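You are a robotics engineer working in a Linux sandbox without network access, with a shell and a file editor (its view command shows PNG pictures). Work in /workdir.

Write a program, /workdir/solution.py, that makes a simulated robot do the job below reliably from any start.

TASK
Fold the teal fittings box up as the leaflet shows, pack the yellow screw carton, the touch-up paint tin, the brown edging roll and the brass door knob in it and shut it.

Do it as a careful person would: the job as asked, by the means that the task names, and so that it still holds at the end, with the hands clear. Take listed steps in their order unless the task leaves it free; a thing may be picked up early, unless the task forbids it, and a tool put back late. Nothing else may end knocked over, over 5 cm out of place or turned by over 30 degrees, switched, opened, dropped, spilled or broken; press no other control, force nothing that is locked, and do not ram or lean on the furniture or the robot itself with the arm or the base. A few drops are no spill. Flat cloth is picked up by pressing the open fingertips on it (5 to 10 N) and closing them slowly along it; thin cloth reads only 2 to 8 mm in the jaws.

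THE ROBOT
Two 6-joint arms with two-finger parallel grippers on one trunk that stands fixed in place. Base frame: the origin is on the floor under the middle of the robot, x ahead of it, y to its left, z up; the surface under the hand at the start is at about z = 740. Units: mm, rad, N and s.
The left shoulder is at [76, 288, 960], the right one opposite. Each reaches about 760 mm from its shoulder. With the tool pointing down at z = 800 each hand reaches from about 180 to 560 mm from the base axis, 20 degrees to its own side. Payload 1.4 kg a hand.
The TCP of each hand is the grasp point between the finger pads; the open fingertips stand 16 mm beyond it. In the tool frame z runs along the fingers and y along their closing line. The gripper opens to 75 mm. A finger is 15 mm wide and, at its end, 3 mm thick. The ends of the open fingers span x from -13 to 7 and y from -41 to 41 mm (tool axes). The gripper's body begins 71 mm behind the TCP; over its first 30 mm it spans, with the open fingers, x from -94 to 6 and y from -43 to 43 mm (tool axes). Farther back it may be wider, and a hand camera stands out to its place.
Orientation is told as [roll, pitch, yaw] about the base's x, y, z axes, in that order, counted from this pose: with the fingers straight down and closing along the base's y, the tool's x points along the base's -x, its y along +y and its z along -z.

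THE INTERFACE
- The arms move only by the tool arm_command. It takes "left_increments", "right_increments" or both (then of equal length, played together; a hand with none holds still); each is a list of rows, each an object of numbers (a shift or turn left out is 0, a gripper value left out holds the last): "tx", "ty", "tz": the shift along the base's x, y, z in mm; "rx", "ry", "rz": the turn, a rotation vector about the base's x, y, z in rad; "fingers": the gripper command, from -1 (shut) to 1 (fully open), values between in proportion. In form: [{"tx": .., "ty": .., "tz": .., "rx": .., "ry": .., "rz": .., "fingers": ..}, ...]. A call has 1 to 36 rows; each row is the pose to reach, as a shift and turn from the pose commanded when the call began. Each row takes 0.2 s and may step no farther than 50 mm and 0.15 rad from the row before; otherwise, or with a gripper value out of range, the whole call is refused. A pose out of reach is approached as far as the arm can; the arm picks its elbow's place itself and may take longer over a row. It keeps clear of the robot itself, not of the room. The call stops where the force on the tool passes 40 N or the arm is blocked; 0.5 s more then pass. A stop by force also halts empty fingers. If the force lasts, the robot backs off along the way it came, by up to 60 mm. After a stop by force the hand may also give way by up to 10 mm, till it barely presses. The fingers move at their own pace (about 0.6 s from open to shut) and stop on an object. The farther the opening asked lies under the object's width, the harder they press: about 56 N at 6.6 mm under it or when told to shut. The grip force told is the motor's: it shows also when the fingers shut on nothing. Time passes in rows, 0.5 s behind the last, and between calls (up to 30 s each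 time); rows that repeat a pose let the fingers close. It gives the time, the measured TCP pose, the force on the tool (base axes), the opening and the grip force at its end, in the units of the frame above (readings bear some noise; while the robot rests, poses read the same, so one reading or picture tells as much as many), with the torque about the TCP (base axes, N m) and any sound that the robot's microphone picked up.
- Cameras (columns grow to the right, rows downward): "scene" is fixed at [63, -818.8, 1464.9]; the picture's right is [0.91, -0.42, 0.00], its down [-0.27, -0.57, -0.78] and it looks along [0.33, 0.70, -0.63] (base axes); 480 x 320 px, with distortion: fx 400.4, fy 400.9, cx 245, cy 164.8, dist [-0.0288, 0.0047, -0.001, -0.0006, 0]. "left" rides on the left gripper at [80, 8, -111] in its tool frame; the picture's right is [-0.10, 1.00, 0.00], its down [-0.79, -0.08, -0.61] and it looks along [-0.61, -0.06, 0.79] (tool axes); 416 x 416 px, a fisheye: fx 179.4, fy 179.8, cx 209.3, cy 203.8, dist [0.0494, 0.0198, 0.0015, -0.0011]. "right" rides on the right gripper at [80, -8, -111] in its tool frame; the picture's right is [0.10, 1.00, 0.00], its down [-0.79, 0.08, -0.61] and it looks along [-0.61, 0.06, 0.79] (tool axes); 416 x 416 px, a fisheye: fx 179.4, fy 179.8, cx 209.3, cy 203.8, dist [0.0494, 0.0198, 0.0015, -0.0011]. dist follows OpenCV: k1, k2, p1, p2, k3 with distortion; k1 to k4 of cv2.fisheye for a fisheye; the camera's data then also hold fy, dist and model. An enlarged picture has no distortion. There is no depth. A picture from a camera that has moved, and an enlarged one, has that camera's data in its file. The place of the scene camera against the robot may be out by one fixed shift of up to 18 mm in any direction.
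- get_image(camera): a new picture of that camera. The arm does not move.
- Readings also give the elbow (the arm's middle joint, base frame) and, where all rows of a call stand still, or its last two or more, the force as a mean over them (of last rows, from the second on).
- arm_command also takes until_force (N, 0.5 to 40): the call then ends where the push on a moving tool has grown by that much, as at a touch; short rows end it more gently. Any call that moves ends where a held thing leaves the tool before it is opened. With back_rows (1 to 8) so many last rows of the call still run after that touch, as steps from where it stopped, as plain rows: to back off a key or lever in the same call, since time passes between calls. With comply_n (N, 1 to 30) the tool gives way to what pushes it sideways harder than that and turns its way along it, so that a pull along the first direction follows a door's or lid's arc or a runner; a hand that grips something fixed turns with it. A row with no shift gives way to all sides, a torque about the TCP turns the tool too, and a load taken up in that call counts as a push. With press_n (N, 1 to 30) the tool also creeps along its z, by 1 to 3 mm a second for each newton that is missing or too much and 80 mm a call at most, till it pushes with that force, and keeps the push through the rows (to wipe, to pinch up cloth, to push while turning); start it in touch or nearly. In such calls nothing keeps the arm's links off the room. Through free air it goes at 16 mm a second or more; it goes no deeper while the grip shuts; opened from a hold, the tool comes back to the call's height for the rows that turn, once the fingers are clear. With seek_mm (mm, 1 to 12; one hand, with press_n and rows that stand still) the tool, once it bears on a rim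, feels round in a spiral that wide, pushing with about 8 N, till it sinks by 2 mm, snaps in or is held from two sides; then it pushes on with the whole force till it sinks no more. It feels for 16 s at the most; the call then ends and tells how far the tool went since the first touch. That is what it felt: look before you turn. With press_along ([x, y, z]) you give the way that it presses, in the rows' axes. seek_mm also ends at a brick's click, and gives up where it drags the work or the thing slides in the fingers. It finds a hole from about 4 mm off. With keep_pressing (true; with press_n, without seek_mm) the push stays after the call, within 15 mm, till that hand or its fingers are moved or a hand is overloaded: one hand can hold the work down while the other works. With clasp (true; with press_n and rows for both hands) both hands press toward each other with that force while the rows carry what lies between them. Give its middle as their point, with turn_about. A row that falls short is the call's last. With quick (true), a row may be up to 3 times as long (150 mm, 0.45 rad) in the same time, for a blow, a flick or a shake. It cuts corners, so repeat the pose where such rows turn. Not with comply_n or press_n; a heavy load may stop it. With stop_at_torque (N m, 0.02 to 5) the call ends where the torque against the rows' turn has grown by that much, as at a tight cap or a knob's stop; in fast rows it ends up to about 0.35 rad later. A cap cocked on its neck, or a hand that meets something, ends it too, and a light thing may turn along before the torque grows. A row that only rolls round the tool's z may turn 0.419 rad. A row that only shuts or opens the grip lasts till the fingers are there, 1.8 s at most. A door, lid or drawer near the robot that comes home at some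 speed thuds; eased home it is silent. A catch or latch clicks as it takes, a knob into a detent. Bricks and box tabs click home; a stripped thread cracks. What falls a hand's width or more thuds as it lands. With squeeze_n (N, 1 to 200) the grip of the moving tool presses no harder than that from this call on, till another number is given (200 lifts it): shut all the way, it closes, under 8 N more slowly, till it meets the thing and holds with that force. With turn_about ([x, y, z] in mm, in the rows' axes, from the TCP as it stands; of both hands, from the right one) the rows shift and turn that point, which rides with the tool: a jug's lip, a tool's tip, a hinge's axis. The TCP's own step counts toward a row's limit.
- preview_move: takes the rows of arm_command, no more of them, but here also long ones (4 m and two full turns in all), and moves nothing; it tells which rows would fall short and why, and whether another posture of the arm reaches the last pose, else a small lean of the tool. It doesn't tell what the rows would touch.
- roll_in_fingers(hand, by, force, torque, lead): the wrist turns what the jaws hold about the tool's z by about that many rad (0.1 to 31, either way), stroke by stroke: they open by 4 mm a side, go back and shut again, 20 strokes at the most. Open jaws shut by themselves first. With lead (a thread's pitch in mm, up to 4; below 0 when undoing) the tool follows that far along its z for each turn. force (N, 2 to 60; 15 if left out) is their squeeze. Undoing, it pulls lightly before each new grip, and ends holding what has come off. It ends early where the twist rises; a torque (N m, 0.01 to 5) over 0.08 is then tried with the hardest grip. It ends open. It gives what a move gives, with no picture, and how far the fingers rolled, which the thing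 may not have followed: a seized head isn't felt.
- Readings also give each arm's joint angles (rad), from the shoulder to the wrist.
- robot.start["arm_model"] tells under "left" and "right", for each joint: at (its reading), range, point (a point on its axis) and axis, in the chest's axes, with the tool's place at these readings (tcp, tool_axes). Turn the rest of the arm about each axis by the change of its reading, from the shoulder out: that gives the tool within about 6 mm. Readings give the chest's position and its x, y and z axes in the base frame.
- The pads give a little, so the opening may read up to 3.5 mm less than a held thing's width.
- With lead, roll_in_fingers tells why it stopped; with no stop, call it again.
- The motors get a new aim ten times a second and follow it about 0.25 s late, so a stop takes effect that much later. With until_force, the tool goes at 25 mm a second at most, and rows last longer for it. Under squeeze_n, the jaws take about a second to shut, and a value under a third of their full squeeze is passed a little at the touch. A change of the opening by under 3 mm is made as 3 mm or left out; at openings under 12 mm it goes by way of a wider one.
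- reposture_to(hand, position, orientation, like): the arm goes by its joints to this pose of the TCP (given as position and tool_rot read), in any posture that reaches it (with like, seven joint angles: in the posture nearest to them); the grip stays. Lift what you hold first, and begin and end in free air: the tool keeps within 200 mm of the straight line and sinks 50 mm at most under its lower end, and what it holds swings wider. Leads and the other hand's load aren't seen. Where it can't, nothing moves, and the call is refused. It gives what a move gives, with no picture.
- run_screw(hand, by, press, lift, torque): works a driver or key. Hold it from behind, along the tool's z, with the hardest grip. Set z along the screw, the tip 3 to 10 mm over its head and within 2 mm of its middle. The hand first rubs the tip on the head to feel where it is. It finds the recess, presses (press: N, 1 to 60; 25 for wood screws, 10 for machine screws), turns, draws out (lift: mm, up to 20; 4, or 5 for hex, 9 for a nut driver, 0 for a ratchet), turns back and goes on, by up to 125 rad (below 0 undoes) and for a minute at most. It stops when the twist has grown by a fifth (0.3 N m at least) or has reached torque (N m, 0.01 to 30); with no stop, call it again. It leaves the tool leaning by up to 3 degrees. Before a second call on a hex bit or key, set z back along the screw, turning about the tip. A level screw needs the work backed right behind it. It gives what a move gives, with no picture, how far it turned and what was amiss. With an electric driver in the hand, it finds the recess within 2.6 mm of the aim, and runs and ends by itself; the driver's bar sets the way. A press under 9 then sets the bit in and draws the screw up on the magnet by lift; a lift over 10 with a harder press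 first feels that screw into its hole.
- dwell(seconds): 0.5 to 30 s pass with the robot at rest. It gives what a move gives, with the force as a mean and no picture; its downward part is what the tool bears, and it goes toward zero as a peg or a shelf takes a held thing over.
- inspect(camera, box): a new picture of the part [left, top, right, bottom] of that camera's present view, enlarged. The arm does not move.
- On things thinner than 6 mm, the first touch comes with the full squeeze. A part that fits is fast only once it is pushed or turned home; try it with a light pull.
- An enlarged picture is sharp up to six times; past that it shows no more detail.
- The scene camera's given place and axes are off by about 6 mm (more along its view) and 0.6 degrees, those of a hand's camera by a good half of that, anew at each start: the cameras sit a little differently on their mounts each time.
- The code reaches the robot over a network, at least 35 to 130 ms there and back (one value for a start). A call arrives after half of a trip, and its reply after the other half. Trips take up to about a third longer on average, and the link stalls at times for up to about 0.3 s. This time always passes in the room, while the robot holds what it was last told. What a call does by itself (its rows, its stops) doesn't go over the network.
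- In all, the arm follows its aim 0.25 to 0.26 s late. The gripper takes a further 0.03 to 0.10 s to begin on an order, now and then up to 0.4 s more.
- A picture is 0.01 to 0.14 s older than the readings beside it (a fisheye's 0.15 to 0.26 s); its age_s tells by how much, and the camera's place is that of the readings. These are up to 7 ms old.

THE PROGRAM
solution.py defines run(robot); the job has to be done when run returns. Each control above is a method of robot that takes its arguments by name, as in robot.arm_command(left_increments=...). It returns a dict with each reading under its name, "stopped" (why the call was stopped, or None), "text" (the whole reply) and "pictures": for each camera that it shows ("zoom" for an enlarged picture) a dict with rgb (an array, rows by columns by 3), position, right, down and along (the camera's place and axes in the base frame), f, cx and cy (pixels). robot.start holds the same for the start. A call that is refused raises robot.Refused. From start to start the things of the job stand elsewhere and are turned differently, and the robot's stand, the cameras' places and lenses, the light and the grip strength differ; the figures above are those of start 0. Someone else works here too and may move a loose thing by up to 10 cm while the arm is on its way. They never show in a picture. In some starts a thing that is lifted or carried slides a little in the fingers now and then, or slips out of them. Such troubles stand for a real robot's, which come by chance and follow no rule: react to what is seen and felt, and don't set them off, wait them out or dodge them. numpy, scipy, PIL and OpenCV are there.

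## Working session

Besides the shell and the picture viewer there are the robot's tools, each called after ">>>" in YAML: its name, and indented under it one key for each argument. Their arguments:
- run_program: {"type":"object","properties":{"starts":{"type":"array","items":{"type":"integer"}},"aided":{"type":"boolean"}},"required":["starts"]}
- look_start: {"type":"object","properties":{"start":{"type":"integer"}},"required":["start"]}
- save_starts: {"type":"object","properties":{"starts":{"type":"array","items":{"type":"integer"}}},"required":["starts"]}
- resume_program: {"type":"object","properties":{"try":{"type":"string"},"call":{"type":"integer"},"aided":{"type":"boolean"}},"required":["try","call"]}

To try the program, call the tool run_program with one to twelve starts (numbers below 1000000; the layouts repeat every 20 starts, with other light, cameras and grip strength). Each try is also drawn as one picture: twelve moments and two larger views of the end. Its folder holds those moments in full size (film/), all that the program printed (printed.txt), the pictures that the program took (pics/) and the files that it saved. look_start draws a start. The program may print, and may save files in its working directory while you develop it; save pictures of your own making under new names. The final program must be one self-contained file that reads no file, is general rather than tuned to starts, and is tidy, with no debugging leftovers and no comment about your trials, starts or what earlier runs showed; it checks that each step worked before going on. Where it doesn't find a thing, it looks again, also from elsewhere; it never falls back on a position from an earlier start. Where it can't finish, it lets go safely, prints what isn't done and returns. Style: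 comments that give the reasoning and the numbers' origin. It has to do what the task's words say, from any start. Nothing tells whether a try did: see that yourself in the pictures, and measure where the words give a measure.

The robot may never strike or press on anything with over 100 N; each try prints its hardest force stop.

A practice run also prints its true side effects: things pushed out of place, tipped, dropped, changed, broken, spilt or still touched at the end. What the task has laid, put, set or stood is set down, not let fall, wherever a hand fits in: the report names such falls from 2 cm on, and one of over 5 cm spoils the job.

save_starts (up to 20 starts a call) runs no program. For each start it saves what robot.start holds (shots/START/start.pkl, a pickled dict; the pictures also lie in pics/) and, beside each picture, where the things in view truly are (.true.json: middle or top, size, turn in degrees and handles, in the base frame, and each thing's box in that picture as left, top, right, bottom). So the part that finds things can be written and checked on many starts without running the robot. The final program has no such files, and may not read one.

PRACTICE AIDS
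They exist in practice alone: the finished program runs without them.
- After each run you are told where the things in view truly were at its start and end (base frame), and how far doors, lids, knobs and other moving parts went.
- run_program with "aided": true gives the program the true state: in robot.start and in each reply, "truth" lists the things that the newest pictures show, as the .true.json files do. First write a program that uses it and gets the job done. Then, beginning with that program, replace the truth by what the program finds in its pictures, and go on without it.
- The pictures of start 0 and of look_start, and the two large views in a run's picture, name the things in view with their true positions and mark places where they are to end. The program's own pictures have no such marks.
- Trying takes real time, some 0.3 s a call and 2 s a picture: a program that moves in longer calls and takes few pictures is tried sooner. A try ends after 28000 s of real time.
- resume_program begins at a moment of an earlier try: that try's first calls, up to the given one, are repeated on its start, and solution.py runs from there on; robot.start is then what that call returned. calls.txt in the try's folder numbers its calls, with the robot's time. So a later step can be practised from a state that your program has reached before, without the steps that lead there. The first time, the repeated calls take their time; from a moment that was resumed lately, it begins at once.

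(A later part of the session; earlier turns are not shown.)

>>> run_program:
  starts: [217,228,229,230,231,237,240,242,243,244,245,253]
  aided: false

```text
start 217: the program ran to its end; ended at 1222 s after 723 calls; force stops 0; side effects: none; picture: runs/085_start217/film.png
truly, at the start (base frame, mm): teal fittings box middle [308.0, -64.0, 741.0], turned -117.0 degrees; yellow screw carton middle [312.0, 137.0, 752.0], turned 87.0 degrees; teal fittings box inside top [309.0, -65.0, 743.0], turned -117.0 degrees; touch-up paint tin middle [448.0, 114.0, 755.0], turned 46.0 degrees; brown edging roll middle [482.0, -363.0, 751.0], turned 56.0 degrees; brass door knob middle [413.0, -302.0, 753.0], turned 177.0 degrees; teal fittings box left side middle [363.0, 43.0, 741.0], turned to 0.0 degrees (shut 90.0, open 0.0); teal fittings box left front ear middle [272.0, 90.0, 741.0], turned to -0.0 degrees (shut 90.0, open 0.0); teal fittings box left back ear middle [452.0, -3.0, 741.0], turned to 0.0 degrees (shut 90.0, open 0.0); teal fittings box front wall middle [218.0, -18.0, 741.0], turned to -0.0 degrees (shut 90.0, open 0.0); teal fittings box wall top middle [194.0, -5.0, 741.0], turned to -0.0 degrees (shut 90.0, open 0.0); teal fittings box inner wall middle [170.0, 7.0, 741.0], turned to -0.0 degrees (shut 90.0, open 0.0); teal fittings box right back ear middle [341.0, -217.0, 741.0], turned to 0.0 degrees (shut 90.0, open 0.0); teal fittings box back wall middle [397.0, -111.0, 741.0], turned to -0.0 degrees (shut 90.0, open 0.0); teal fittings box right side middle [252.0, -172.0, 741.0], turned to 0.0 degrees (shut 90.0, open 0.0); teal fittings box right lid wing middle [434.0, -254.0, 741.0], turned to 0.0 degrees (shut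 90.0, open 0.0)
truly, at the end (base frame, mm): teal fittings box middle [386.0, -16.0, 741.0], turned -44.0 degrees; fittings box leaflet middle [671.0, -466.0, 873.0], turned -83.0 degrees; teal fittings box wall top middle [335.0, -69.0, 790.0], turned to 90.0 degrees (shut 90.0, open 0.0); teal fittings box front wall middle [332.0, -72.0, 766.0], turned to 89.4 degrees (shut 90.0, open 0.0); teal fittings box inner wall middle [337.0, -67.0, 766.0], turned to 89.1 degrees (shut 90.0, open 0.0); teal fittings box left lid wing middle [321.0, 50.0, 769.0], turned to 87.8 degrees (shut 90.0, open 0.0); teal fittings box left side middle [316.0, 51.0, 766.0], turned to 89.5 degrees (shut 90.0, open 0.0); teal fittings box right side middle [455.0, -83.0, 766.0], turned to 89.5 degrees (shut 90.0, open 0.0); teal fittings box right lid wing middle [454.0, -78.0, 769.0], turned to 87.8 degrees (shut 90.0, open 0.0); teal fittings box back wall middle [439.0, 39.0, 766.0], turned to 89.4 degrees (shut 90.0, open 0.0); teal fittings box lid middle [389.0, -12.0, 788.0], turned to 92.0 degrees (shut 90.0, open 0.0)
truly, parts that move: teal fittings box left side turns from 90 (shut) to 0 (open) degrees: 0 at the start, 0 to 142.4 on the way, 89.5 at the end; teal fittings box left front ear turns from 90 (shut) to 0 (open) degrees: -0 at the start, -13.1 to 144.2 on the way, 89.6 at the end; teal fittings box left back ear turns from 90 (shut) to 0 (open) degrees: 0 at the start, -13.3 to 146.1 on the way, 89.5 at the end; teal fittings box front wall turns from 90 (shut) to 0 (open) degrees: -0 at the start, -0 to 91.3 on the way, 89.4 at the end; teal fittings box wall top turns from 90 (shut) to 0 (open) degrees: -0 at the start, -0 to 96.5 on the way, 90 at the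 end; teal fittings box inner wall turns from 90 (shut) to 0 (open) degrees: -0 at the start, -0 to 109.3 on the way, 89.1 at the end; teal fittings box right back ear turns from 90 (shut) to 0 (open) degrees: 0 at the start, -14.8 to 145 on the way, 86.2 at the end; teal fittings box back wall turns from 90 (shut) to 0 (open) degrees: -0 at the start, -0.7 to 90.5 on the way, 89.4 at the end
The box is folded, packed and shut.

start 228: the program ran to its end; ended at 1342 s after 745 calls; force stops 0; side effects: none; picture: runs/085_start228/film.png
truly, at the start (base frame, mm): teal fittings box middle [430.0, 68.0, 741.0], turned -100.0 degrees; yellow screw carton middle [602.0, 316.0, 752.0], turned -62.0 degrees; teal fittings box inside top [432.0, 67.0, 743.0], turned -100.0 degrees; touch-up paint tin middle [488.0, 359.0, 755.0], turned -23.0 degrees; brown edging roll middle [382.0, -269.0, 751.0], turned -27.0 degrees; brass door knob middle [346.0, -99.0, 753.0], turned -63.0 degrees; teal fittings box right front ear middle [308.0, -32.0, 741.0], turned to -0.0 degrees (shut 90.0, open 0.0); teal fittings box right side middle [408.0, -51.0, 741.0], turned to 0.0 degrees (shut 90.0, open 0.0); teal fittings box left front ear middle [351.0, 205.0, 741.0], turned to -0.0 degrees (shut 90.0, open 0.0); teal fittings box front wall middle [331.0, 86.0, 741.0], turned to -0.0 degrees (shut 90.0, open 0.0); teal fittings box wall top middle [304.0, 91.0, 741.0], turned to -0.0 degrees (shut 90.0, open 0.0); teal fittings box right back ear middle [507.0, -69.0, 741.0], turned to 0.0 degrees (shut 90.0, open 0.0); teal fittings box left side middle [452.0, 187.0, 741.0], turned to 0.0 degrees (shut 90.0, open 0.0); teal fittings box inner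 wall middle [277.0, 96.0, 741.0], turned to 0.0 degrees (shut 90.0, open 0.0); teal fittings box back wall middle [529.0, 50.0, 741.0], turned to -0.0 degrees (shut 90.0, open 0.0); teal fittings box left back ear middle [550.0, 168.0, 741.0], turned to 0.0 degrees (shut 90.0, open 0.0)
truly, at the end (base frame, mm): teal fittings box middle [397.0, 6.0, 741.0], turned -38.0 degrees; pin-on hinge middle [479.0, -755.0, 759.0], turned -90.0 degrees; teal fittings box left side middle [321.0, 66.0, 766.0], turned to 89.5 degrees (shut 90.0, open 0.0); teal fittings box back wall middle [445.0, 67.0, 766.0], turned to 88.7 degrees (shut 90.0, open 0.0); teal fittings box wall top middle [352.0, -52.0, 790.0], turned to 89.5 degrees (shut 90.0, open 0.0); teal fittings box front wall middle [350.0, -54.0, 766.0], turned to 89.4 degrees (shut 90.0, open 0.0); teal fittings box inner wall middle [355.0, -49.0, 766.0], turned to 89.7 degrees (shut 90.0, open 0.0); teal fittings box lid flap middle [357.0, -46.0, 768.0], turned to 88.1 degrees (shut 90.0, open 0.0); teal fittings box lid middle [401.0, 11.0, 789.0], turned to 91.8 degrees (shut 90.0, open 0.0); teal fittings box right side middle [474.0, -53.0, 766.0], turned to 89.5 degrees (shut 90.0, open 0.0); teal fittings box right lid wing middle [473.0, -48.0, 770.0], turned to 87.8 degrees (shut 90.0, open 0.0)
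truly, parts that move: teal fittings box right front ear turns from 90 (shut) to 0 (open) degrees: -0 at the start, -14 to 144 on the way, 89.6 at the end; teal fittings box right side turns from 90 (shut) to 0 (open) degrees: 0 at the start, 0 to 142.8 on the way, 89.5 at the end; teal fittings box left front ear turns from 90 (shut) to 0 (open) degrees: -0 at the start, -12.1 to 144.7 on the way, 89.6 at the end; teal fittings box front wall turns from 90 (shut) to 0 (open) degrees: -0 at the start, -0.1 to 91.6 on the way, 89.4 at the end; teal fittings box wall top turns from 90 (shut) to 0 (open) degrees: -0 at the start, -0 to 96.6 on the way, 89.5 at the end; teal fittings box right back ear turns from 90 (shut) to 0 (open) degrees: 0 at the start, -14.2 to 146.1 on the way, 86.8 at the end; teal fittings box left side turns from 90 (shut) to 0 (open) degrees: 0 at the start, 0 to 141.9 on the way, 89.5 at the end; teal fittings box inner wall turns from 90 (shut) to 0 (open) degrees: 0 at the start, 0 to 109.2 on the way, 89.7 at the end
shutting the lid: a wing is caught on the side
The box is folded, packed and shut.

start 229: the program ran to its end; ended at 1224 s after 702 calls; force stops 0; side effects: none; picture: runs/085_start229/film.png
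truly, at the start (base frame, mm): teal fittings box middle [360.0, -39.0, 741.0], turned -99.0 degrees; yellow screw carton middle [320.0, 199.0, 752.0], turned -34.0 degrees; teal fittings box inside top [362.0, -39.0, 743.0], turned -99.0 degrees; touch-up paint tin middle [563.0, 147.0, 755.0], turned 109.0 degrees; brown edging roll middle [394.0, -245.0, 751.0], turned -68.0 degrees; brass door knob middle [381.0, -336.0, 753.0], turned -65.0 degrees; teal fittings box left front ear middle [277.0, 95.0, 741.0], turned to -0.0 degrees (shut 90.0, open 0.0); teal fittings box front wall middle [260.0, -24.0, 741.0], turned to -0.0 degrees (shut 90.0, open 0.0); teal fittings box wall top middle [233.0, -20.0, 741.0], turned to -0.0 degrees (shut 90.0, open 0.0); teal fittings box inner wall middle [207.0, -16.0, 741.0], turned to -0.0 degrees (shut 90.0, open 0.0); teal fittings box left side middle [378.0, 80.0, 741.0], turned to 0.0 degrees (shut 90.0, open 0.0); teal fittings box right side middle [342.0, -159.0, 741.0], turned to 0.0 degrees (shut 90.0, open 0.0); teal fittings box right back ear middle [441.0, -173.0, 741.0], turned to 0.0 degrees (shut 90.0, open 0.0); teal fittings box right front ear middle [241.0, -143.0, 741.0], turned to -0.0 degrees (shut 90.0, open 0.0); teal fittings box left back ear middle [477.0, 65.0, 741.0], turned to 0.0 degrees (shut 90.0, open 0.0); teal fittings box back wall middle [460.0, -54.0, 741.0], turned to -0.0 degrees (shut 90.0, open 0.0)
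truly, at the end (base frame, mm): teal fittings box middle [381.0, -10.0, 741.0], turned -43.0 degrees; teal fittings box wall top middle [330.0, -63.0, 790.0], turned to 89.5 degrees (shut 90.0, open 0.0); teal fittings box front wall middle [328.0, -66.0, 766.0], turned to 89.4 degrees (shut 90.0, open 0.0); fittings box leaflet middle [698.0, -442.0, 873.0], turned -90.0 degrees; teal fittings box left lid wing middle [316.0, 57.0, 773.0], turned to 87.7 degrees (shut 90.0, open 0.0); teal fittings box lid flap middle [336.0, -57.0, 774.0], turned to 88.2 degrees (shut 90.0, open 0.0); teal fittings box left side middle [311.0, 57.0, 766.0], turned to 89.5 degrees (shut 90.0, open 0.0); teal fittings box right side middle [451.0, -76.0, 766.0], turned to 89.5 degrees (shut 90.0, open 0.0); teal fittings box right lid wing middle [451.0, -71.0, 773.0], turned to 87.7 degrees (shut 90.0, open 0.0); teal fittings box back wall middle [434.0, 47.0, 766.0], turned to 87.2 degrees (shut 90.0, open 0.0); teal fittings box lid middle [386.0, -5.0, 792.0], turned to 91.1 degrees (shut 90.0, open 0.0)
truly, parts that move: teal fittings box left front ear turns from 90 (shut) to 0 (open) degrees: -0 at the start, -13.3 to 144.6 on the way, 89.6 at the end; teal fittings box front wall turns from 90 (shut) to 0 (open) degrees: -0 at the start, -0.1 to 91.3 on the way, 89.4 at the end; teal fittings box wall top turns from 90 (shut) to 0 (open) degrees: -0 at the start, -0 to 96.3 on the way, 89.5 at the end; teal fittings box inner wall turns from 90 (shut) to 0 (open) degrees: -0 at the start, -0 to 109.5 on the way, 89.7 at the end; teal fittings box left side turns from 90 (shut) to 0 (open) degrees: 0 at the start, 0 to 142.5 on the way, 89.5 at the end; teal fittings box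 right side turns from 90 (shut) to 0 (open) degrees: 0 at the start, 0 to 142.9 on the way, 89.5 at the end; teal fittings box right back ear turns from 90 (shut) to 0 (open) degrees: 0 at the start, -14.5 to 145.2 on the way, 86.3 at the end; teal fittings box right front ear turns from 90 (shut) to 0 (open) degrees: -0 at the start, -14.3 to 144.2 on the way, 89.6 at the end
The box is folded, packed and shut.

start 230: the program ran to its end; ended at 710 s after 414 calls; force stops 0; side effects: none; picture: runs/085_start230/film.png
truly, at the start (base frame, mm): teal fittings box middle [431.0, -42.0, 741.0], turned -97.0 degrees; yellow screw carton middle [265.0, 130.0, 752.0], turned -71.0 degrees; teal fittings box inside top [432.0, -42.0, 743.0], turned -97.0 degrees; touch-up paint tin middle [520.0, 223.0, 755.0], turned 151.0 degrees; brown edging roll middle [305.0, -261.0, 751.0], turned -140.0 degrees; brass door knob middle [456.0, -322.0, 753.0], turned -138.0 degrees; teal fittings box right front ear middle [314.0, -149.0, 741.0], turned to -0.0 degrees (shut 90.0, open 0.0); teal fittings box right side middle [415.0, -162.0, 741.0], turned to 0.0 degrees (shut 90.0, open 0.0); teal fittings box left front ear middle [345.0, 91.0, 742.0], turned to 0.0 degrees (shut 90.0, open 0.0); teal fittings box front wall middle [331.0, -29.0, 741.0], turned to -0.0 degrees (shut 90.0, open 0.0); teal fittings box left side middle [446.0, 78.0, 741.0], turned to 0.0 degrees (shut 90.0, open 0.0); teal fittings box right back ear middle [515.0, -174.0, 742.0], turned to 0.0 degrees (shut 90.0, open 0.0); teal fittings box wall top middle [304.0, -26.0, 741.0], turned to -0.0 degrees (shut 90.0, open 0.0); teal fittings box inner wall middle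 [277.0, -22.0, 741.0], turned to -0.0 degrees (shut 90.0, open 0.0); teal fittings box back wall middle [531.0, -55.0, 741.0], turned to -0.0 degrees (shut 90.0, open 0.0); teal fittings box left back ear middle [545.0, 65.0, 741.0], turned to 0.0 degrees (shut 90.0, open 0.0)
truly, at the end (base frame, mm): teal fittings box middle [465.0, 28.0, 742.0], turned -53.0 degrees; yellow screw carton middle [348.0, 396.0, 752.0], turned 18.0 degrees; teal fittings box inside top [467.0, 29.0, 743.0], turned -53.0 degrees; touch-up paint tin middle [532.0, 395.0, 755.0], turned 165.0 degrees; brown edging roll middle [347.0, -406.0, 751.0], turned -158.0 degrees; brass door knob middle [466.0, -406.0, 753.0], turned -152.0 degrees; teal fittings box left lid wing middle [558.0, 237.0, 742.0], turned to 0.3 degrees (shut 90.0, open 0.0); teal fittings box left side middle [406.0, 107.0, 766.0], turned to 85.8 degrees (shut 90.0, open 0.0); teal fittings box left back ear middle [482.0, 130.0, 768.0], turned to 86.5 degrees (shut 90.0, open 0.0); teal fittings box right front ear middle [461.0, -91.0, 779.0], turned to 86.1 degrees (shut 90.0, open 0.0); fittings box leaflet middle [713.0, -417.0, 873.0], turned -90.0 degrees; teal fittings box inner wall middle [351.0, -58.0, 781.0], turned to 12.4 degrees (shut 90.0, open 0.0); teal fittings box left front ear middle [363.0, 38.0, 768.0], turned to 85.5 degrees (shut 90.0, open 0.0); teal fittings box wall top middle [367.0, -46.0, 763.0], turned to 8.2 degrees (shut 90.0, open 0.0); teal fittings box front wall middle [386.0, -31.0, 751.0], turned to 23.6 degrees (shut 90.0, open 0.0); teal fittings box back wall middle [546.0, 89.0, 742.0], turned to -0.2 degrees (shut 90.0, open 0.0)
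truly, parts that move: teal fittings box right front ear turns from 90 (shut) to 0 (open) degrees: -0 at the start, -0 to 145.5 on the way, 86.1 at the end; teal fittings box right side turns from 90 (shut) to 0 (open) degrees: 0 at the start, 0 to 92.4 on the way, 44.7 at the end; teal fittings box left front ear turns from 90 (shut) to 0 (open) degrees: 0 at the start, -16.3 to 144.2 on the way, 85.5 at the end; teal fittings box front wall turns from 90 (shut) to 0 (open) degrees: -0 at the start, -0 to 49.3 on the way, 23.6 at the end; teal fittings box left side turns from 90 (shut) to 0 (open) degrees: 0 at the start, 0 to 143.5 on the way, 85.8 at the end; teal fittings box right back ear turns from 90 (shut) to 0 (open) degrees: 0 at the start, 0 to 144.1 on the way, 85.2 at the end; teal fittings box wall top turns from 90 (shut) to 0 (open) degrees: -0 at the start, -0 to 19.6 on the way, 8.2 at the end; teal fittings box inner wall turns from 90 (shut) to 0 (open) degrees: -0 at the start, -0 to 26.6 on the way, 12.4 at the end
locking the front wall: there is no room for the hand
locking the front wall: there is no room for the hand
locking the front wall: there is no room for the hand
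locking the front wall: there is no room for the hand
locking the front wall: there is no room for the hand
locking the front wall: there is no room for the hand
locking the front wall: there is no room for the hand
Not done: locking the front wall, folding the left wing in, folding the right wing in, folding the flap in, raising the back wall, packing the screw carton, packing the paint tin, packing the edging roll, packing the door knob, shutting the lid

start 231: the program ran to its end; ended at 1662 s after 915 calls; force stops 1, the hardest at 40 N; side effects: none; picture: runs/085_start231/film.png
truly, at the start (base frame, mm): teal fittings box middle [450.0, 72.0, 741.0], turned -102.0 degrees; yellow screw carton middle [283.0, 237.0, 752.0], turned -150.0 degrees; teal fittings box inside top [452.0, 72.0, 743.0], turned -102.0 degrees; touch-up paint tin middle [363.0, 290.0, 755.0], turned 109.0 degrees; brown edging roll middle [418.0, -197.0, 751.0], turned 24.0 degrees; brass door knob middle [286.0, -207.0, 753.0], turned -4.0 degrees; teal fittings box right front ear middle [325.0, -25.0, 741.0], turned to -0.0 degrees (shut 90.0, open 0.0); teal fittings box left front ear middle [374.0, 211.0, 741.0], turned to -0.0 degrees (shut 90.0, open 0.0); teal fittings box right side middle [426.0, -46.0, 741.0], turned to 0.0 degrees (shut 90.0, open 0.0); teal fittings box inner wall middle [298.0, 104.0, 741.0], turned to 0.0 degrees (shut 90.0, open 0.0); teal fittings box wall top middle [325.0, 98.0, 741.0], turned to -0.0 degrees (shut 90.0, open 0.0); teal fittings box front wall middle [351.0, 93.0, 741.0], turned to -0.0 degrees (shut 90.0, open 0.0); teal fittings box left side middle [475.0, 190.0, 741.0], turned to 0.0 degrees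 (shut 90.0, open 0.0); teal fittings box right back ear middle [524.0, -66.0, 741.0], turned to 0.0 degrees (shut 90.0, open 0.0); teal fittings box left back ear middle [573.0, 170.0, 741.0], turned to 0.0 degrees (shut 90.0, open 0.0); teal fittings box back wall middle [549.0, 51.0, 741.0], turned to -0.0 degrees (shut 90.0, open 0.0)
truly, at the end (base frame, mm): teal fittings box middle [382.0, -12.0, 741.0], turned -44.0 degrees; fittings box leaflet middle [671.0, -331.0, 873.0], turned -80.0 degrees; teal fittings box wall top middle [332.0, -65.0, 790.0], turned to 87.3 degrees (shut 90.0, open 0.0); teal fittings box front wall middle [329.0, -68.0, 766.0], turned to 89.4 degrees (shut 90.0, open 0.0); teal fittings box left lid wing middle [318.0, 54.0, 771.0], turned to 87.7 degrees (shut 90.0, open 0.0); teal fittings box left side middle [313.0, 55.0, 766.0], turned to 89.5 degrees (shut 90.0, open 0.0); teal fittings box inner wall middle [334.0, -63.0, 766.0], turned to 91.8 degrees (shut 90.0, open 0.0); teal fittings box lid flap middle [337.0, -60.0, 769.0], turned to 88.3 degrees (shut 90.0, open 0.0); teal fittings box right side middle [452.0, -79.0, 766.0], turned to 89.5 degrees (shut 90.0, open 0.0); teal fittings box right lid wing middle [451.0, -74.0, 771.0], turned to 87.7 degrees (shut 90.0, open 0.0); teal fittings box back wall middle [436.0, 43.0, 766.0], turned to 88.8 degrees (shut 90.0, open 0.0); pin-on hinge middle [429.0, -855.0, 759.0], turned -90.0 degrees
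truly, parts that move: teal fittings box right front ear turns from 90 (shut) to 0 (open) degrees: -0 at the start, -14 to 144.9 on the way, 89.6 at the end; teal fittings box left front ear turns from 90 (shut) to 0 (open) degrees: -0 at the start, -16.1 to 145.5 on the way, 89.6 at the end; teal fittings box right side turns from 90 (shut) to 0 (open) degrees: 0 at the start, 0 to 142.8 on the way, 89.5 at the end; teal fittings box inner wall turns from 90 (shut) to 0 (open) degrees: 0 at the start, 0 to 111 on the way, 91.8 at the end; teal fittings box wall top turns from 90 (shut) to 0 (open) degrees: -0 at the start, -0.1 to 96.4 on the way, 87.3 at the end; teal fittings box front wall turns from 90 (shut) to 0 (open) degrees: -0 at the start, -1.5 to 91 on the way, 89.4 at the end; teal fittings box left side turns from 90 (shut) to 0 (open) degrees: 0 at the start, 0 to 143.5 on the way, 89.5 at the end; teal fittings box right back ear turns from 90 (shut) to 0 (open) degrees: 0 at the start, -14.2 to 146 on the way, 86.8 at the end
moving the screw carton aside: it is not where it should be
folding the left wing in: stopped in row 2 (left hand): the force on the tool passed its limit at 40 N (the readings are from after the stop); the commanded pose is now the measured one
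raising the back wall: the left fingers read 0.0 mm, not a card
The box is folded, packed and shut.

start 237: the program ran to its end; ended at 1252 s after 743 calls; force stops 0; side effects: none; picture: runs/085_start237/film.png
truly, at the start (base frame, mm): teal fittings box middle [308.0, -64.0, 741.0], turned -117.0 degrees; yellow screw carton middle [312.0, 137.0, 752.0], turned 87.0 degrees; teal fittings box inside top [309.0, -65.0, 743.0], turned -117.0 degrees; touch-up paint tin middle [448.0, 114.0, 755.0], turned 46.0 degrees; brown edging roll middle [482.0, -363.0, 751.0], turned 56.0 degrees; brass door knob middle [413.0, -302.0, 753.0], turned 177.0 degrees; teal fittings box right back ear middle [341.0, -217.0, 741.0], turned to 0.0 degrees (shut 90.0, open 0.0); teal fittings box right lid wing middle [434.0, -254.0, 741.0], turned to 0.0 degrees (shut 90.0, open 0.0); teal fittings box left front ear middle [272.0, 90.0, 741.0], turned to -0.0 degrees (shut 90.0, open 0.0); teal fittings box left side middle [363.0, 43.0, 741.0], turned to 0.0 degrees (shut 90.0, open 0.0); teal fittings box front wall middle [218.0, -18.0, 741.0], turned to -0.0 degrees (shut 90.0, open 0.0); teal fittings box wall top middle [194.0, -5.0, 741.0], turned to -0.0 degrees (shut 90.0, open 0.0); teal fittings box inner wall middle [170.0, 7.0, 741.0], turned to -0.0 degrees (shut 90.0, open 0.0); teal fittings box right side middle [252.0, -172.0, 741.0], turned to 0.0 degrees (shut 90.0, open 0.0); teal fittings box back wall middle [397.0, -111.0, 741.0], turned to -0.0 degrees (shut 90.0, open 0.0); teal fittings box lid middle [482.0, -154.0, 741.0], turned to 0.0 degrees (shut 90.0, open 0.0)
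truly, at the end (base frame, mm): teal fittings box middle [381.0, -5.0, 741.0], turned -44.0 degrees; fittings box leaflet middle [672.0, -467.0, 873.0], turned -84.0 degrees; teal fittings box left lid wing middle [316.0, 61.0, 769.0], turned to 87.8 degrees (shut 90.0, open 0.0); teal fittings box left side middle [312.0, 62.0, 766.0], turned to 89.5 degrees (shut 90.0, open 0.0); teal fittings box wall top middle [329.0, -58.0, 790.0], turned to 89.2 degrees (shut 90.0, open 0.0); teal fittings box front wall middle [327.0, -60.0, 766.0], turned to 89.4 degrees (shut 90.0, open 0.0); teal fittings box inner wall middle [332.0, -55.0, 766.0], turned to 90.0 degrees (shut 90.0, open 0.0); teal fittings box lid flap middle [335.0, -53.0, 765.0], turned to 88.0 degrees (shut 90.0, open 0.0); teal fittings box right side middle [450.0, -73.0, 766.0], turned to 89.5 degrees (shut 90.0, open 0.0); teal fittings box right lid wing middle [449.0, -68.0, 769.0], turned to 87.8 degrees (shut 90.0, open 0.0); teal fittings box back wall middle [434.0, 49.0, 766.0], turned to 89.7 degrees (shut 90.0, open 0.0); teal fittings box left front ear middle [281.0, -11.0, 766.0], turned to 89.6 degrees (shut 90.0, open 0.0)
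truly, parts that move: teal fittings box right back ear turns from 90 (shut) to 0 (open) degrees: 0 at the start, -14.8 to 145.1 on the way, 86.3 at the end; teal fittings box right lid wing turns from 90 (shut) to 0 (open) degrees: 0 at the start, 0 to 145.7 on the way, 87.8 at the end; teal fittings box left front ear turns from 90 (shut) to 0 (open) degrees: -0 at the start, -14.1 to 143.9 on the way, 89.6 at the end; teal fittings box left side turns from 90 (shut) to 0 (open) degrees: 0 at the start, 0 to 142.9 on the way, 89.5 at the end; teal fittings box front wall turns from 90 (shut) to 0 (open) degrees: -0 at the start, -0 to 90.9 on the way, 89.4 at the end; teal fittings box wall top turns from 90 (shut) to 0 (open) degrees: -0 at the start, -0 to 98.2 on the way, 89.2 at the end; teal fittings box inner wall turns from 90 (shut) to 0 (open) degrees: -0 at the start, -0 to 109.4 on the way, 90 at the end; teal fittings box right side turns from 90 (shut) to 0 (open) degrees: 0 at the start, 0 to 143 on the way, 89.5 at the end
The box is folded, packed and shut.

start 240: the program ran to its end; ended at 1504 s after 852 calls; force stops 0; side effects: none; picture: runs/085_start240/film.png
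truly, at the start (base frame, mm): teal fittings box middle [331.0, -7.0, 741.0], turned -71.0 degrees; yellow screw carton middle [284.0, 270.0, 752.0], turned -108.0 degrees; teal fittings box inside top [332.0, -6.0, 743.0], turned -71.0 degrees; touch-up paint tin middle [196.0, 156.0, 755.0], turned -155.0 degrees; brown edging roll middle [515.0, -183.0, 751.0], turned -89.0 degrees; brass door knob middle [278.0, -347.0, 753.0], turned 77.0 degrees; teal fittings box left side middle [292.0, 108.0, 741.0], turned to 0.0 degrees (shut 90.0, open 0.0); teal fittings box left back ear middle [387.0, 140.0, 741.0], turned to 0.0 degrees (shut 90.0, open 0.0); teal fittings box right front ear middle [272.0, -153.0, 741.0], turned to -0.0 degrees (shut 90.0, open 0.0); teal fittings box left front ear middle [195.0, 75.0, 741.0], turned to -0.0 degrees (shut 90.0, open 0.0); teal fittings box right side middle [369.0, -121.0, 741.0], turned to 0.0 degrees (shut 90.0, open 0.0); teal fittings box front wall middle [235.0, -39.0, 741.0], turned to -0.0 degrees (shut 90.0, open 0.0); teal fittings box back wall middle [426.0, 26.0, 741.0], turned to -0.0 degrees (shut 90.0, open 0.0); teal fittings box wall top middle [209.0, -47.0, 741.0], turned to -0.0 degrees (shut 90.0, open 0.0); teal fittings box inner wall middle [184.0, -56.0, 741.0], turned to 0.0 degrees (shut 90.0, open 0.0); teal fittings box left lid wing middle [484.0, 162.0, 741.0], turned to 0.0 degrees (shut 90.0, open 0.0)
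truly, at the end (base frame, mm): teal fittings box middle [380.0, -9.0, 741.0], turned -45.0 degrees; teal fittings box wall top middle [328.0, -61.0, 790.0], turned to 89.0 degrees (shut 90.0, open 0.0); teal fittings box front wall middle [326.0, -64.0, 766.0], turned to 89.4 degrees (shut 90.0, open 0.0); fittings box leaflet middle [682.0, -353.0, 873.0], turned -91.0 degrees; teal fittings box left side middle [311.0, 59.0, 766.0], turned to 89.5 degrees (shut 90.0, open 0.0); teal fittings box left lid wing middle [316.0, 58.0, 768.0], turned to 87.8 degrees (shut 90.0, open 0.0); teal fittings box inner wall middle [331.0, -59.0, 766.0], turned to 90.2 degrees (shut 90.0, open 0.0); teal fittings box right side middle [449.0, -77.0, 766.0], turned to 89.5 degrees (shut 90.0, open 0.0); teal fittings box right lid wing middle [448.0, -73.0, 768.0], turned to 87.8 degrees (shut 90.0, open 0.0); teal fittings box back wall middle [434.0, 45.0, 766.0], turned to 90.1 degrees (shut 90.0, open 0.0); pin-on hinge middle [378.0, -855.0, 759.0], turned -90.0 degrees
truly, parts that move: teal fittings box left side turns from 90 (shut) to 0 (open) degrees: 0 at the start, 0 to 144.7 on the way, 89.5 at the end; teal fittings box left back ear turns from 90 (shut) to 0 (open) degrees: 0 at the start, -19.9 to 145.5 on the way, 89.7 at the end; teal fittings box right front ear turns from 90 (shut) to 0 (open) degrees: -0 at the start, -12.2 to 144.3 on the way, 89.6 at the end; teal fittings box left front ear turns from 90 (shut) to 0 (open) degrees: -0 at the start, -19.5 to 144.1 on the way, 89.6 at the end; teal fittings box right side turns from 90 (shut) to 0 (open) degrees: 0 at the start, 0 to 142 on the way, 89.5 at the end; teal fittings box front wall turns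 from 90 (shut) to 0 (open) degrees: -0 at the start, -0 to 90.8 on the way, 89.4 at the end; teal fittings box back wall turns from 90 (shut) to 0 (open) degrees: -0 at the start, -0.9 to 90.5 on the way, 90.1 at the end; teal fittings box wall top turns from 90 (shut) to 0 (open) degrees: -0 at the start, -0 to 96.7 on the way, 89 at the end
moving the screw carton aside: it is not where it should be
packing the door knob: stopped in row 5 (right hand): the held thing left the tool; the commanded pose is now the measured one
The box is folded, packed and shut.

start 242: the program ran to its end; ended at 1326 s after 781 calls; force stops 0; side effects: none; picture: runs/085_start242/film.png
truly, at the start (base frame, mm): teal fittings box middle [326.0, 54.0, 741.0], turned -76.0 degrees; yellow screw carton middle [374.0, 353.0, 752.0], turned 126.0 degrees; teal fittings box inside top [328.0, 55.0, 743.0], turned -76.0 degrees; touch-up paint tin middle [319.0, 249.0, 755.0], turned 159.0 degrees; brown edging roll middle [223.0, -197.0, 751.0], turned -22.0 degrees; brass door knob middle [489.0, -233.0, 753.0], turned -134.0 degrees; teal fittings box right front ear middle [257.0, -88.0, 741.0], turned to -0.0 degrees (shut 90.0, open 0.0); teal fittings box left side middle [296.0, 171.0, 741.0], turned to 0.0 degrees (shut 90.0, open 0.0); teal fittings box right side middle [356.0, -62.0, 741.0], turned to 0.0 degrees (shut 90.0, open 0.0); teal fittings box front wall middle [228.0, 30.0, 741.0], turned to -0.0 degrees (shut 90.0, open 0.0); teal fittings box wall top middle [202.0, 23.0, 741.0], turned to -0.0 degrees (shut 90.0, open 0.0); teal fittings box left front ear middle [197.0, 146.0, 741.0], turned to -0.0 degrees (shut 90.0, open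 0.0); teal fittings box inner wall middle [176.0, 16.0, 741.0], turned to 0.0 degrees (shut 90.0, open 0.0); teal fittings box left back ear middle [394.0, 196.0, 741.0], turned to 0.0 degrees (shut 90.0, open 0.0); teal fittings box right back ear middle [453.0, -38.0, 741.0], turned to 0.0 degrees (shut 90.0, open 0.0); teal fittings box back wall middle [424.0, 79.0, 741.0], turned to -0.0 degrees (shut 90.0, open 0.0)
truly, at the end (base frame, mm): teal fittings box middle [375.0, -11.0, 741.0], turned -43.0 degrees; fittings box leaflet middle [650.0, -311.0, 873.0], turned -89.0 degrees; teal fittings box wall top middle [324.0, -65.0, 790.0], turned to 87.8 degrees (shut 90.0, open 0.0); teal fittings box front wall middle [322.0, -67.0, 766.0], turned to 89.4 degrees (shut 90.0, open 0.0); pin-on hinge middle [378.0, -805.0, 759.0], turned -90.0 degrees; teal fittings box inner wall middle [327.0, -62.0, 766.0], turned to 91.3 degrees (shut 90.0, open 0.0); teal fittings box left side middle [304.0, 55.0, 766.0], turned to 89.5 degrees (shut 90.0, open 0.0); teal fittings box right side middle [445.0, -78.0, 766.0], turned to 89.5 degrees (shut 90.0, open 0.0); teal fittings box right lid wing middle [444.0, -73.0, 768.0], turned to 87.8 degrees (shut 90.0, open 0.0); teal fittings box back wall middle [427.0, 44.0, 766.0], turned to 90.5 degrees (shut 90.0, open 0.0); teal fittings box lid middle [378.0, -8.0, 786.0], turned to 92.2 degrees (shut 90.0, open 0.0)
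truly, parts that move: teal fittings box right front ear turns from 90 (shut) to 0 (open) degrees: -0 at the start, -12.4 to 144.9 on the way, 89.6 at the end; teal fittings box left side turns from 90 (shut) to 0 (open) degrees: 0 at the start, 0 to 142.5 on the way, 89.5 at the end; teal fittings box right side turns from 90 (shut) to 0 (open) degrees: 0 at the start, 0 to 142 on the way, 89.5 at the end; teal fittings box front wall turns from 90 (shut) to 0 (open) degrees: -0 at the start, -1 to 91.2 on the way, 89.4 at the end; teal fittings box wall top turns from 90 (shut) to 0 (open) degrees: -0 at the start, -0 to 92.8 on the way, 87.8 at the end; teal fittings box left front ear turns from 90 (shut) to 0 (open) degrees: -0 at the start, -13.4 to 144.5 on the way, 89.6 at the end; teal fittings box inner wall turns from 90 (shut) to 0 (open) degrees: 0 at the start, 0 to 110.2 on the way, 91.3 at the end; teal fittings box left back ear turns from 90 (shut) to 0 (open) degrees: 0 at the start, -13.7 to 145.4 on the way, 90 at the end
The box is folded, packed and shut.

start 243: the program ran to its end; ended at 1172 s after 670 calls; force stops 0; side effects: none; picture: runs/085_start243/film.png
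truly, at the start (base frame, mm): teal fittings box middle [420.0, -74.0, 741.0], turned -81.0 degrees; yellow screw carton middle [476.0, 127.0, 752.0], turned -160.0 degrees; teal fittings box inside top [422.0, -74.0, 743.0], turned -81.0 degrees; touch-up paint tin middle [489.0, 246.0, 755.0], turned -41.0 degrees; brown edging roll middle [494.0, -368.0, 751.0], turned 76.0 degrees; brass door knob middle [341.0, -436.0, 753.0], turned 174.0 degrees; teal fittings box right front ear middle [338.0, -209.0, 741.0], turned to -0.0 degrees (shut 90.0, open 0.0); teal fittings box right side middle [440.0, -193.0, 741.0], turned to 0.0 degrees (shut 90.0, open 0.0); teal fittings box front wall middle [321.0, -90.0, 741.0], turned to -0.0 degrees (shut 90.0, open 0.0); teal fittings box wall top middle [294.0, -94.0, 741.0], turned to -0.0 degrees (shut 90.0, open 0.0); teal fittings box inner wall middle [267.0, -99.0, 741.0], turned to -0.0 degrees (shut 90.0, open 0.0); teal fittings box right back ear middle [538.0, -177.0, 741.0], turned to 0.0 degrees (shut 90.0, open 0.0); teal fittings box left front ear middle [300.0, 29.0, 741.0], turned to -0.0 degrees (shut 90.0, open 0.0); teal fittings box back wall middle [520.0, -58.0, 741.0], turned to -0.0 degrees (shut 90.0, open 0.0); teal fittings box left side middle [401.0, 45.0, 741.0], turned to 0.0 degrees (shut 90.0, open 0.0); teal fittings box right lid wing middle [635.0, -151.0, 741.0], turned to 0.0 degrees (shut 90.0, open 0.0)
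truly, at the end (base frame, mm): teal fittings box middle [383.0, 10.0, 741.0], turned -42.0 degrees; fittings box leaflet middle [704.0, -468.0, 873.0], turned -85.0 degrees; teal fittings box left side middle [311.0, 74.0, 766.0], turned to 90.0 degrees (shut 90.0, open 0.0); teal fittings box wall top middle [334.0, -45.0, 790.0], turned to 89.0 degrees (shut 90.0, open 0.0); teal fittings box front wall middle [332.0, -47.0, 766.0], turned to 89.4 degrees (shut 90.0, open 0.0); teal fittings box inner wall middle [337.0, -42.0, 766.0], turned to 90.2 degrees (shut 90.0, open 0.0); teal fittings box right side middle [456.0, -54.0, 766.0], turned to 89.5 degrees (shut 90.0, open 0.0); teal fittings box right lid wing middle [454.0, -49.0, 769.0], turned to 87.8 degrees (shut 90.0, open 0.0); teal fittings box back wall middle [434.0, 68.0, 766.0], turned to 89.9 degrees (shut 90.0, open 0.0)
truly, parts that move: teal fittings box right front ear turns from 90 (shut) to 0 (open) degrees: -0 at the start, -14.8 to 144.9 on the way, 89.6 at the end; teal fittings box right side turns from 90 (shut) to 0 (open) degrees: 0 at the start, 0 to 143.2 on the way, 89.5 at the end; teal fittings box front wall turns from 90 (shut) to 0 (open) degrees: -0 at the start, -0.4 to 90.8 on the way, 89.4 at the end; teal fittings box wall top turns from 90 (shut) to 0 (open) degrees: -0 at the start, -0 to 90.1 on the way, 89 at the end; teal fittings box inner wall turns from 90 (shut) to 0 (open) degrees: -0 at the start, -0 to 111.6 on the way, 90.2 at the end; teal fittings box right back ear turns from 90 (shut) to 0 (open) degrees: 0 at the start, -15.3 to 146.5 on the way, 87.1 at the end; teal fittings box left front ear turns from 90 (shut) to 0 (open) degrees: -0 at the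 start, -15.2 to 145 on the way, 89.6 at the end; teal fittings box back wall turns from 90 (shut) to 0 (open) degrees: -0 at the start, -1.5 to 90.5 on the way, 89.9 at the end
The box is folded, packed and shut.

start 244: the program ran to its end; ended at 1395 s after 788 calls; force stops 0; side effects: none; picture: runs/085_start244/film.png
truly, at the start (base frame, mm): teal fittings box middle [396.0, -63.0, 741.0], turned -72.0 degrees; yellow screw carton middle [440.0, 145.0, 752.0], turned -130.0 degrees; teal fittings box inside top [398.0, -63.0, 743.0], turned -72.0 degrees; touch-up paint tin middle [541.0, 194.0, 755.0], turned 68.0 degrees; brown edging roll middle [440.0, -240.0, 751.0], turned -128.0 degrees; brass door knob middle [253.0, -269.0, 753.0], turned -108.0 degrees; teal fittings box right front ear middle [335.0, -209.0, 741.0], turned to -0.0 degrees (shut 90.0, open 0.0); teal fittings box right side middle [432.0, -178.0, 741.0], turned to 0.0 degrees (shut 90.0, open 0.0); teal fittings box front wall middle [300.0, -94.0, 741.0], turned to -0.0 degrees (shut 90.0, open 0.0); teal fittings box wall top middle [274.0, -102.0, 741.0], turned to -0.0 degrees (shut 90.0, open 0.0); teal fittings box inner wall middle [248.0, -110.0, 741.0], turned to 0.0 degrees (shut 90.0, open 0.0); teal fittings box right back ear middle [528.0, -148.0, 741.0], turned to 0.0 degrees (shut 90.0, open 0.0); teal fittings box left front ear middle [262.0, 21.0, 741.0], turned to -0.0 degrees (shut 90.0, open 0.0); teal fittings box back wall middle [492.0, -33.0, 741.0], turned to -0.0 degrees (shut 90.0, open 0.0); teal fittings box left side middle [360.0, 52.0, 741.0], turned to 0.0 degrees (shut 90.0, open 0.0); teal fittings box right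 lid wing middle [619.0, -108.0, 741.0], turned to 0.0 degrees (shut 90.0, open 0.0)
truly, at the end (base frame, mm): teal fittings box left back ear middle [367.0, 86.0, 766.0], turned to 89.4 degrees (shut 90.0, open 0.0); teal fittings box wall top middle [317.0, -69.0, 790.0], turned to 89.0 degrees (shut 90.0, open 0.0); teal fittings box left lid wing middle [303.0, 51.0, 770.0], turned to 87.8 degrees (shut 90.0, open 0.0); teal fittings box front wall middle [315.0, -72.0, 766.0], turned to 89.4 degrees (shut 90.0, open 0.0); teal fittings box left side middle [297.0, 51.0, 766.0], turned to 89.7 degrees (shut 90.0, open 0.0); teal fittings box inner wall middle [320.0, -66.0, 766.0], turned to 90.1 degrees (shut 90.0, open 0.0); teal fittings box lid flap middle [323.0, -63.0, 768.0], turned to 86.5 degrees (shut 90.0, open 0.0); teal fittings box right side middle [438.0, -82.0, 766.0], turned to 90.1 degrees (shut 90.0, open 0.0); teal fittings box back wall middle [421.0, 41.0, 766.0], turned to 87.4 degrees (shut 90.0, open 0.0); teal fittings box right lid wing middle [438.0, -76.0, 770.0], turned to 87.9 degrees (shut 90.0, open 0.0); teal fittings box lid middle [373.0, -10.0, 789.0], turned to 93.2 degrees (shut 90.0, open 0.0)
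truly, parts that move: teal fittings box right front ear turns from 90 (shut) to 0 (open) degrees: -0 at the start, -14.7 to 144.2 on the way, 89.6 at the end; teal fittings box right side turns from 90 (shut) to 0 (open) degrees: 0 at the start, 0 to 143.1 on the way, 90.1 at the end; teal fittings box front wall turns from 90 (shut) to 0 (open) degrees: -0 at the start, -0 to 90.9 on the way, 89.4 at the end; teal fittings box wall top turns from 90 (shut) to 0 (open) degrees: -0 at the start, -0 to 97.1 on the way, 89 at the end; teal fittings box inner wall turns from 90 (shut) to 0 (open) degrees: 0 at the start, 0 to 108.9 on the way, 90.1 at the end; teal fittings box right back ear turns from 90 (shut) to 0 (open) degrees: 0 at the start, -14.9 to 146.3 on the way, 87 at the end; teal fittings box left front ear turns from 90 (shut) to 0 (open) degrees: -0 at the start, -14.9 to 145.2 on the way, 89.6 at the end; teal fittings box back wall turns from 90 (shut) to 0 (open) degrees: -0 at the start, -0.9 to 90.5 on the way, 87.4 at the end
moving the screw carton aside: the fingers read 0.0 mm, not its width
moving the screw carton aside: it is not where it should be
folding the left front ear in: a pose was out of reach
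folding the left front ear in: a pose was out of reach
The box is folded, packed and shut.

start 245: the program ran to its end; ended at 1258 s after 726 calls; force stops 0; side effects: none; picture: runs/085_start245/film.png
truly, at the start (base frame, mm): teal fittings box middle [360.0, 57.0, 741.0], turned -90.0 degrees; yellow screw carton middle [330.0, 326.0, 752.0], turned -164.0 degrees; teal fittings box inside top [362.0, 57.0, 743.0], turned -90.0 degrees; touch-up paint tin middle [473.0, 320.0, 755.0], turned -33.0 degrees; brown edging roll middle [525.0, -171.0, 751.0], turned 83.0 degrees; brass door knob middle [437.0, -328.0, 753.0], turned 161.0 degrees; teal fittings box right side middle [359.0, -64.0, 741.0], turned to 0.0 degrees (shut 90.0, open 0.0); teal fittings box right front ear middle [257.0, -63.0, 741.0], turned to -0.0 degrees (shut 90.0, open 0.0); teal fittings box right back ear middle [459.0, -64.0, 741.0], turned to 0.0 degrees (shut 90.0, open 0.0); teal fittings box front wall middle [259.0, 58.0, 741.0], turned to -0.0 degrees (shut 90.0, open 0.0); teal fittings box left side middle [361.0, 177.0, 741.0], turned to 0.0 degrees (shut 90.0, open 0.0); teal fittings box left front ear middle [259.0, 178.0, 741.0], turned to -0.0 degrees (shut 90.0, open 0.0); teal fittings box wall top middle [232.0, 58.0, 741.0], turned to -0.0 degrees (shut 90.0, open 0.0); teal fittings box inner wall middle [205.0, 58.0, 741.0], turned to -0.0 degrees (shut 90.0, open 0.0); teal fittings box left back ear middle [461.0, 176.0, 741.0], turned to 0.0 degrees (shut 90.0, open 0.0); teal fittings box back wall middle [461.0, 56.0, 741.0], turned to -0.0 degrees (shut 90.0, open 0.0)
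truly, at the end (base frame, mm): teal fittings box wall top middle [328.0, -57.0, 790.0], turned to 89.7 degrees (shut 90.0, open 0.0); teal fittings box left lid wing middle [310.0, 62.0, 774.0], turned to 87.8 degrees (shut 90.0, open 0.0); teal fittings box front wall middle [326.0, -60.0, 766.0], turned to 89.4 degrees (shut 90.0, open 0.0); teal fittings box left side middle [304.0, 62.0, 766.0], turned to 89.7 degrees (shut 90.0, open 0.0); teal fittings box lid flap middle [334.0, -51.0, 775.0], turned to 88.5 degrees (shut 90.0, open 0.0); pin-on hinge middle [428.0, -805.0, 759.0], turned -90.0 degrees; teal fittings box right side middle [449.0, -66.0, 766.0], turned to 89.5 degrees (shut 90.0, open 0.0); teal fittings box right lid wing middle [449.0, -61.0, 774.0], turned to 87.7 degrees (shut 90.0, open 0.0); teal fittings box back wall middle [428.0, 56.0, 766.0], turned to 87.2 degrees (shut 90.0, open 0.0); fittings box leaflet middle [731.0, -319.0, 873.0], turned -86.0 degrees
truly, parts that move: teal fittings box right side turns from 90 (shut) to 0 (open) degrees: 0 at the start, 0 to 142.6 on the way, 89.5 at the end; teal fittings box right front ear turns from 90 (shut) to 0 (open) degrees: -0 at the start, -13.6 to 144.4 on the way, 89.6 at the end; teal fittings box right back ear turns from 90 (shut) to 0 (open) degrees: 0 at the start, -13.9 to 145.5 on the way, 86.5 at the end; teal fittings box front wall turns from 90 (shut) to 0 (open) degrees: -0 at the start, -0 to 90.9 on the way, 89.4 at the end; teal fittings box left side turns from 90 (shut) to 0 (open) degrees: 0 at the start, 0 to 144.1 on the way, 89.7 at the end; teal fittings box left front ear turns from 90 (shut) to 0 (open) degrees: -0 at the start, -17.8 to 144.7 on the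 way, 89.6 at the end; teal fittings box wall top turns from 90 (shut) to 0 (open) degrees: -0 at the start, -0 to 97.6 on the way, 89.7 at the end; teal fittings box inner wall turns from 90 (shut) to 0 (open) degrees: -0 at the start, -0 to 110 on the way, 89.5 at the end
The box is folded, packed and shut.

start 253: the program ran to its end; ended at 1268 s after 731 calls; force stops 0; side effects: none; picture: runs/085_start253/film.png
truly, at the start (base frame, mm): teal fittings box middle [414.0, -73.0, 741.0], turned -65.0 degrees; yellow screw carton middle [353.0, 244.0, 752.0], turned -155.0 degrees; teal fittings box inside top [416.0, -73.0, 743.0], turned -65.0 degrees; touch-up paint tin middle [451.0, 187.0, 755.0], turned -15.0 degrees; brown edging roll middle [510.0, -389.0, 751.0], turned 10.0 degrees; brass door knob middle [347.0, -271.0, 753.0], turned 161.0 degrees; teal fittings box right front ear middle [372.0, -226.0, 741.0], turned to -0.0 degrees (shut 90.0, open 0.0); teal fittings box left side middle [364.0, 36.0, 741.0], turned to 0.0 degrees (shut 90.0, open 0.0); teal fittings box right side middle [465.0, -183.0, 741.0], turned to 0.0 degrees (shut 90.0, open 0.0); teal fittings box left front ear middle [271.0, -7.0, 741.0], turned to -0.0 degrees (shut 90.0, open 0.0); teal fittings box front wall middle [323.0, -115.0, 741.0], turned to -0.0 degrees (shut 90.0, open 0.0); teal fittings box wall top middle [298.0, -127.0, 741.0], turned to -0.0 degrees (shut 90.0, open 0.0); teal fittings box inner wall middle [273.0, -138.0, 741.0], turned to -0.0 degrees (shut 90.0, open 0.0); teal fittings box left back ear middle [455.0, 78.0, 741.0], turned to 0.0 degrees (shut 90.0, open 0.0); teal fittings box right back ear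 middle [556.0, -141.0, 741.0], turned to 0.0 degrees (shut 90.0, open 0.0); teal fittings box back wall middle [506.0, -31.0, 741.0], turned to -0.0 degrees (shut 90.0, open 0.0)
truly, at the end (base frame, mm): teal fittings box middle [395.0, -10.0, 741.0], turned -43.0 degrees; teal fittings box wall top middle [345.0, -64.0, 790.0], turned to 89.6 degrees (shut 90.0, open 0.0); teal fittings box front wall middle [343.0, -66.0, 766.0], turned to 89.4 degrees (shut 90.0, open 0.0); teal fittings box inner wall middle [348.0, -61.0, 766.0], turned to 89.5 degrees (shut 90.0, open 0.0); fittings box leaflet middle [710.0, -425.0, 873.0], turned -84.0 degrees; teal fittings box left side middle [325.0, 56.0, 766.0], turned to 89.5 degrees (shut 90.0, open 0.0); teal fittings box right side middle [466.0, -76.0, 766.0], turned to 89.5 degrees (shut 90.0, open 0.0); teal fittings box right lid wing middle [465.0, -71.0, 769.0], turned to 87.8 degrees (shut 90.0, open 0.0); teal fittings box back wall middle [448.0, 47.0, 766.0], turned to 89.4 degrees (shut 90.0, open 0.0); teal fittings box lid middle [399.0, -6.0, 788.0], turned to 92.1 degrees (shut 90.0, open 0.0)
truly, parts that move: teal fittings box right front ear turns from 90 (shut) to 0 (open) degrees: -0 at the start, -14.4 to 144.8 on the way, 89.6 at the end; teal fittings box left side turns from 90 (shut) to 0 (open) degrees: 0 at the start, 0 to 143.5 on the way, 89.5 at the end; teal fittings box right side turns from 90 (shut) to 0 (open) degrees: 0 at the start, 0 to 143 on the way, 89.5 at the end; teal fittings box left front ear turns from 90 (shut) to 0 (open) degrees: -0 at the start, -16.3 to 145.3 on the way, 89.6 at the end; teal fittings box front wall turns from 90 (shut) to 0 (open) degrees: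 -0 at the start, -0 to 91 on the way, 89.4 at the end; teal fittings box wall top turns from 90 (shut) to 0 (open) degrees: -0 at the start, -0.1 to 94.5 on the way, 89.6 at the end; teal fittings box inner wall turns from 90 (shut) to 0 (open) degrees: -0 at the start, -0 to 111 on the way, 89.5 at the end; teal fittings box left back ear turns from 90 (shut) to 0 (open) degrees: 0 at the start, -16.7 to 143.6 on the way, 89.5 at the end
raising the back wall: stopped in row 8 (left hand): the held thing left the tool; the commanded pose is now the measured one
The box is folded, packed and shut.
```

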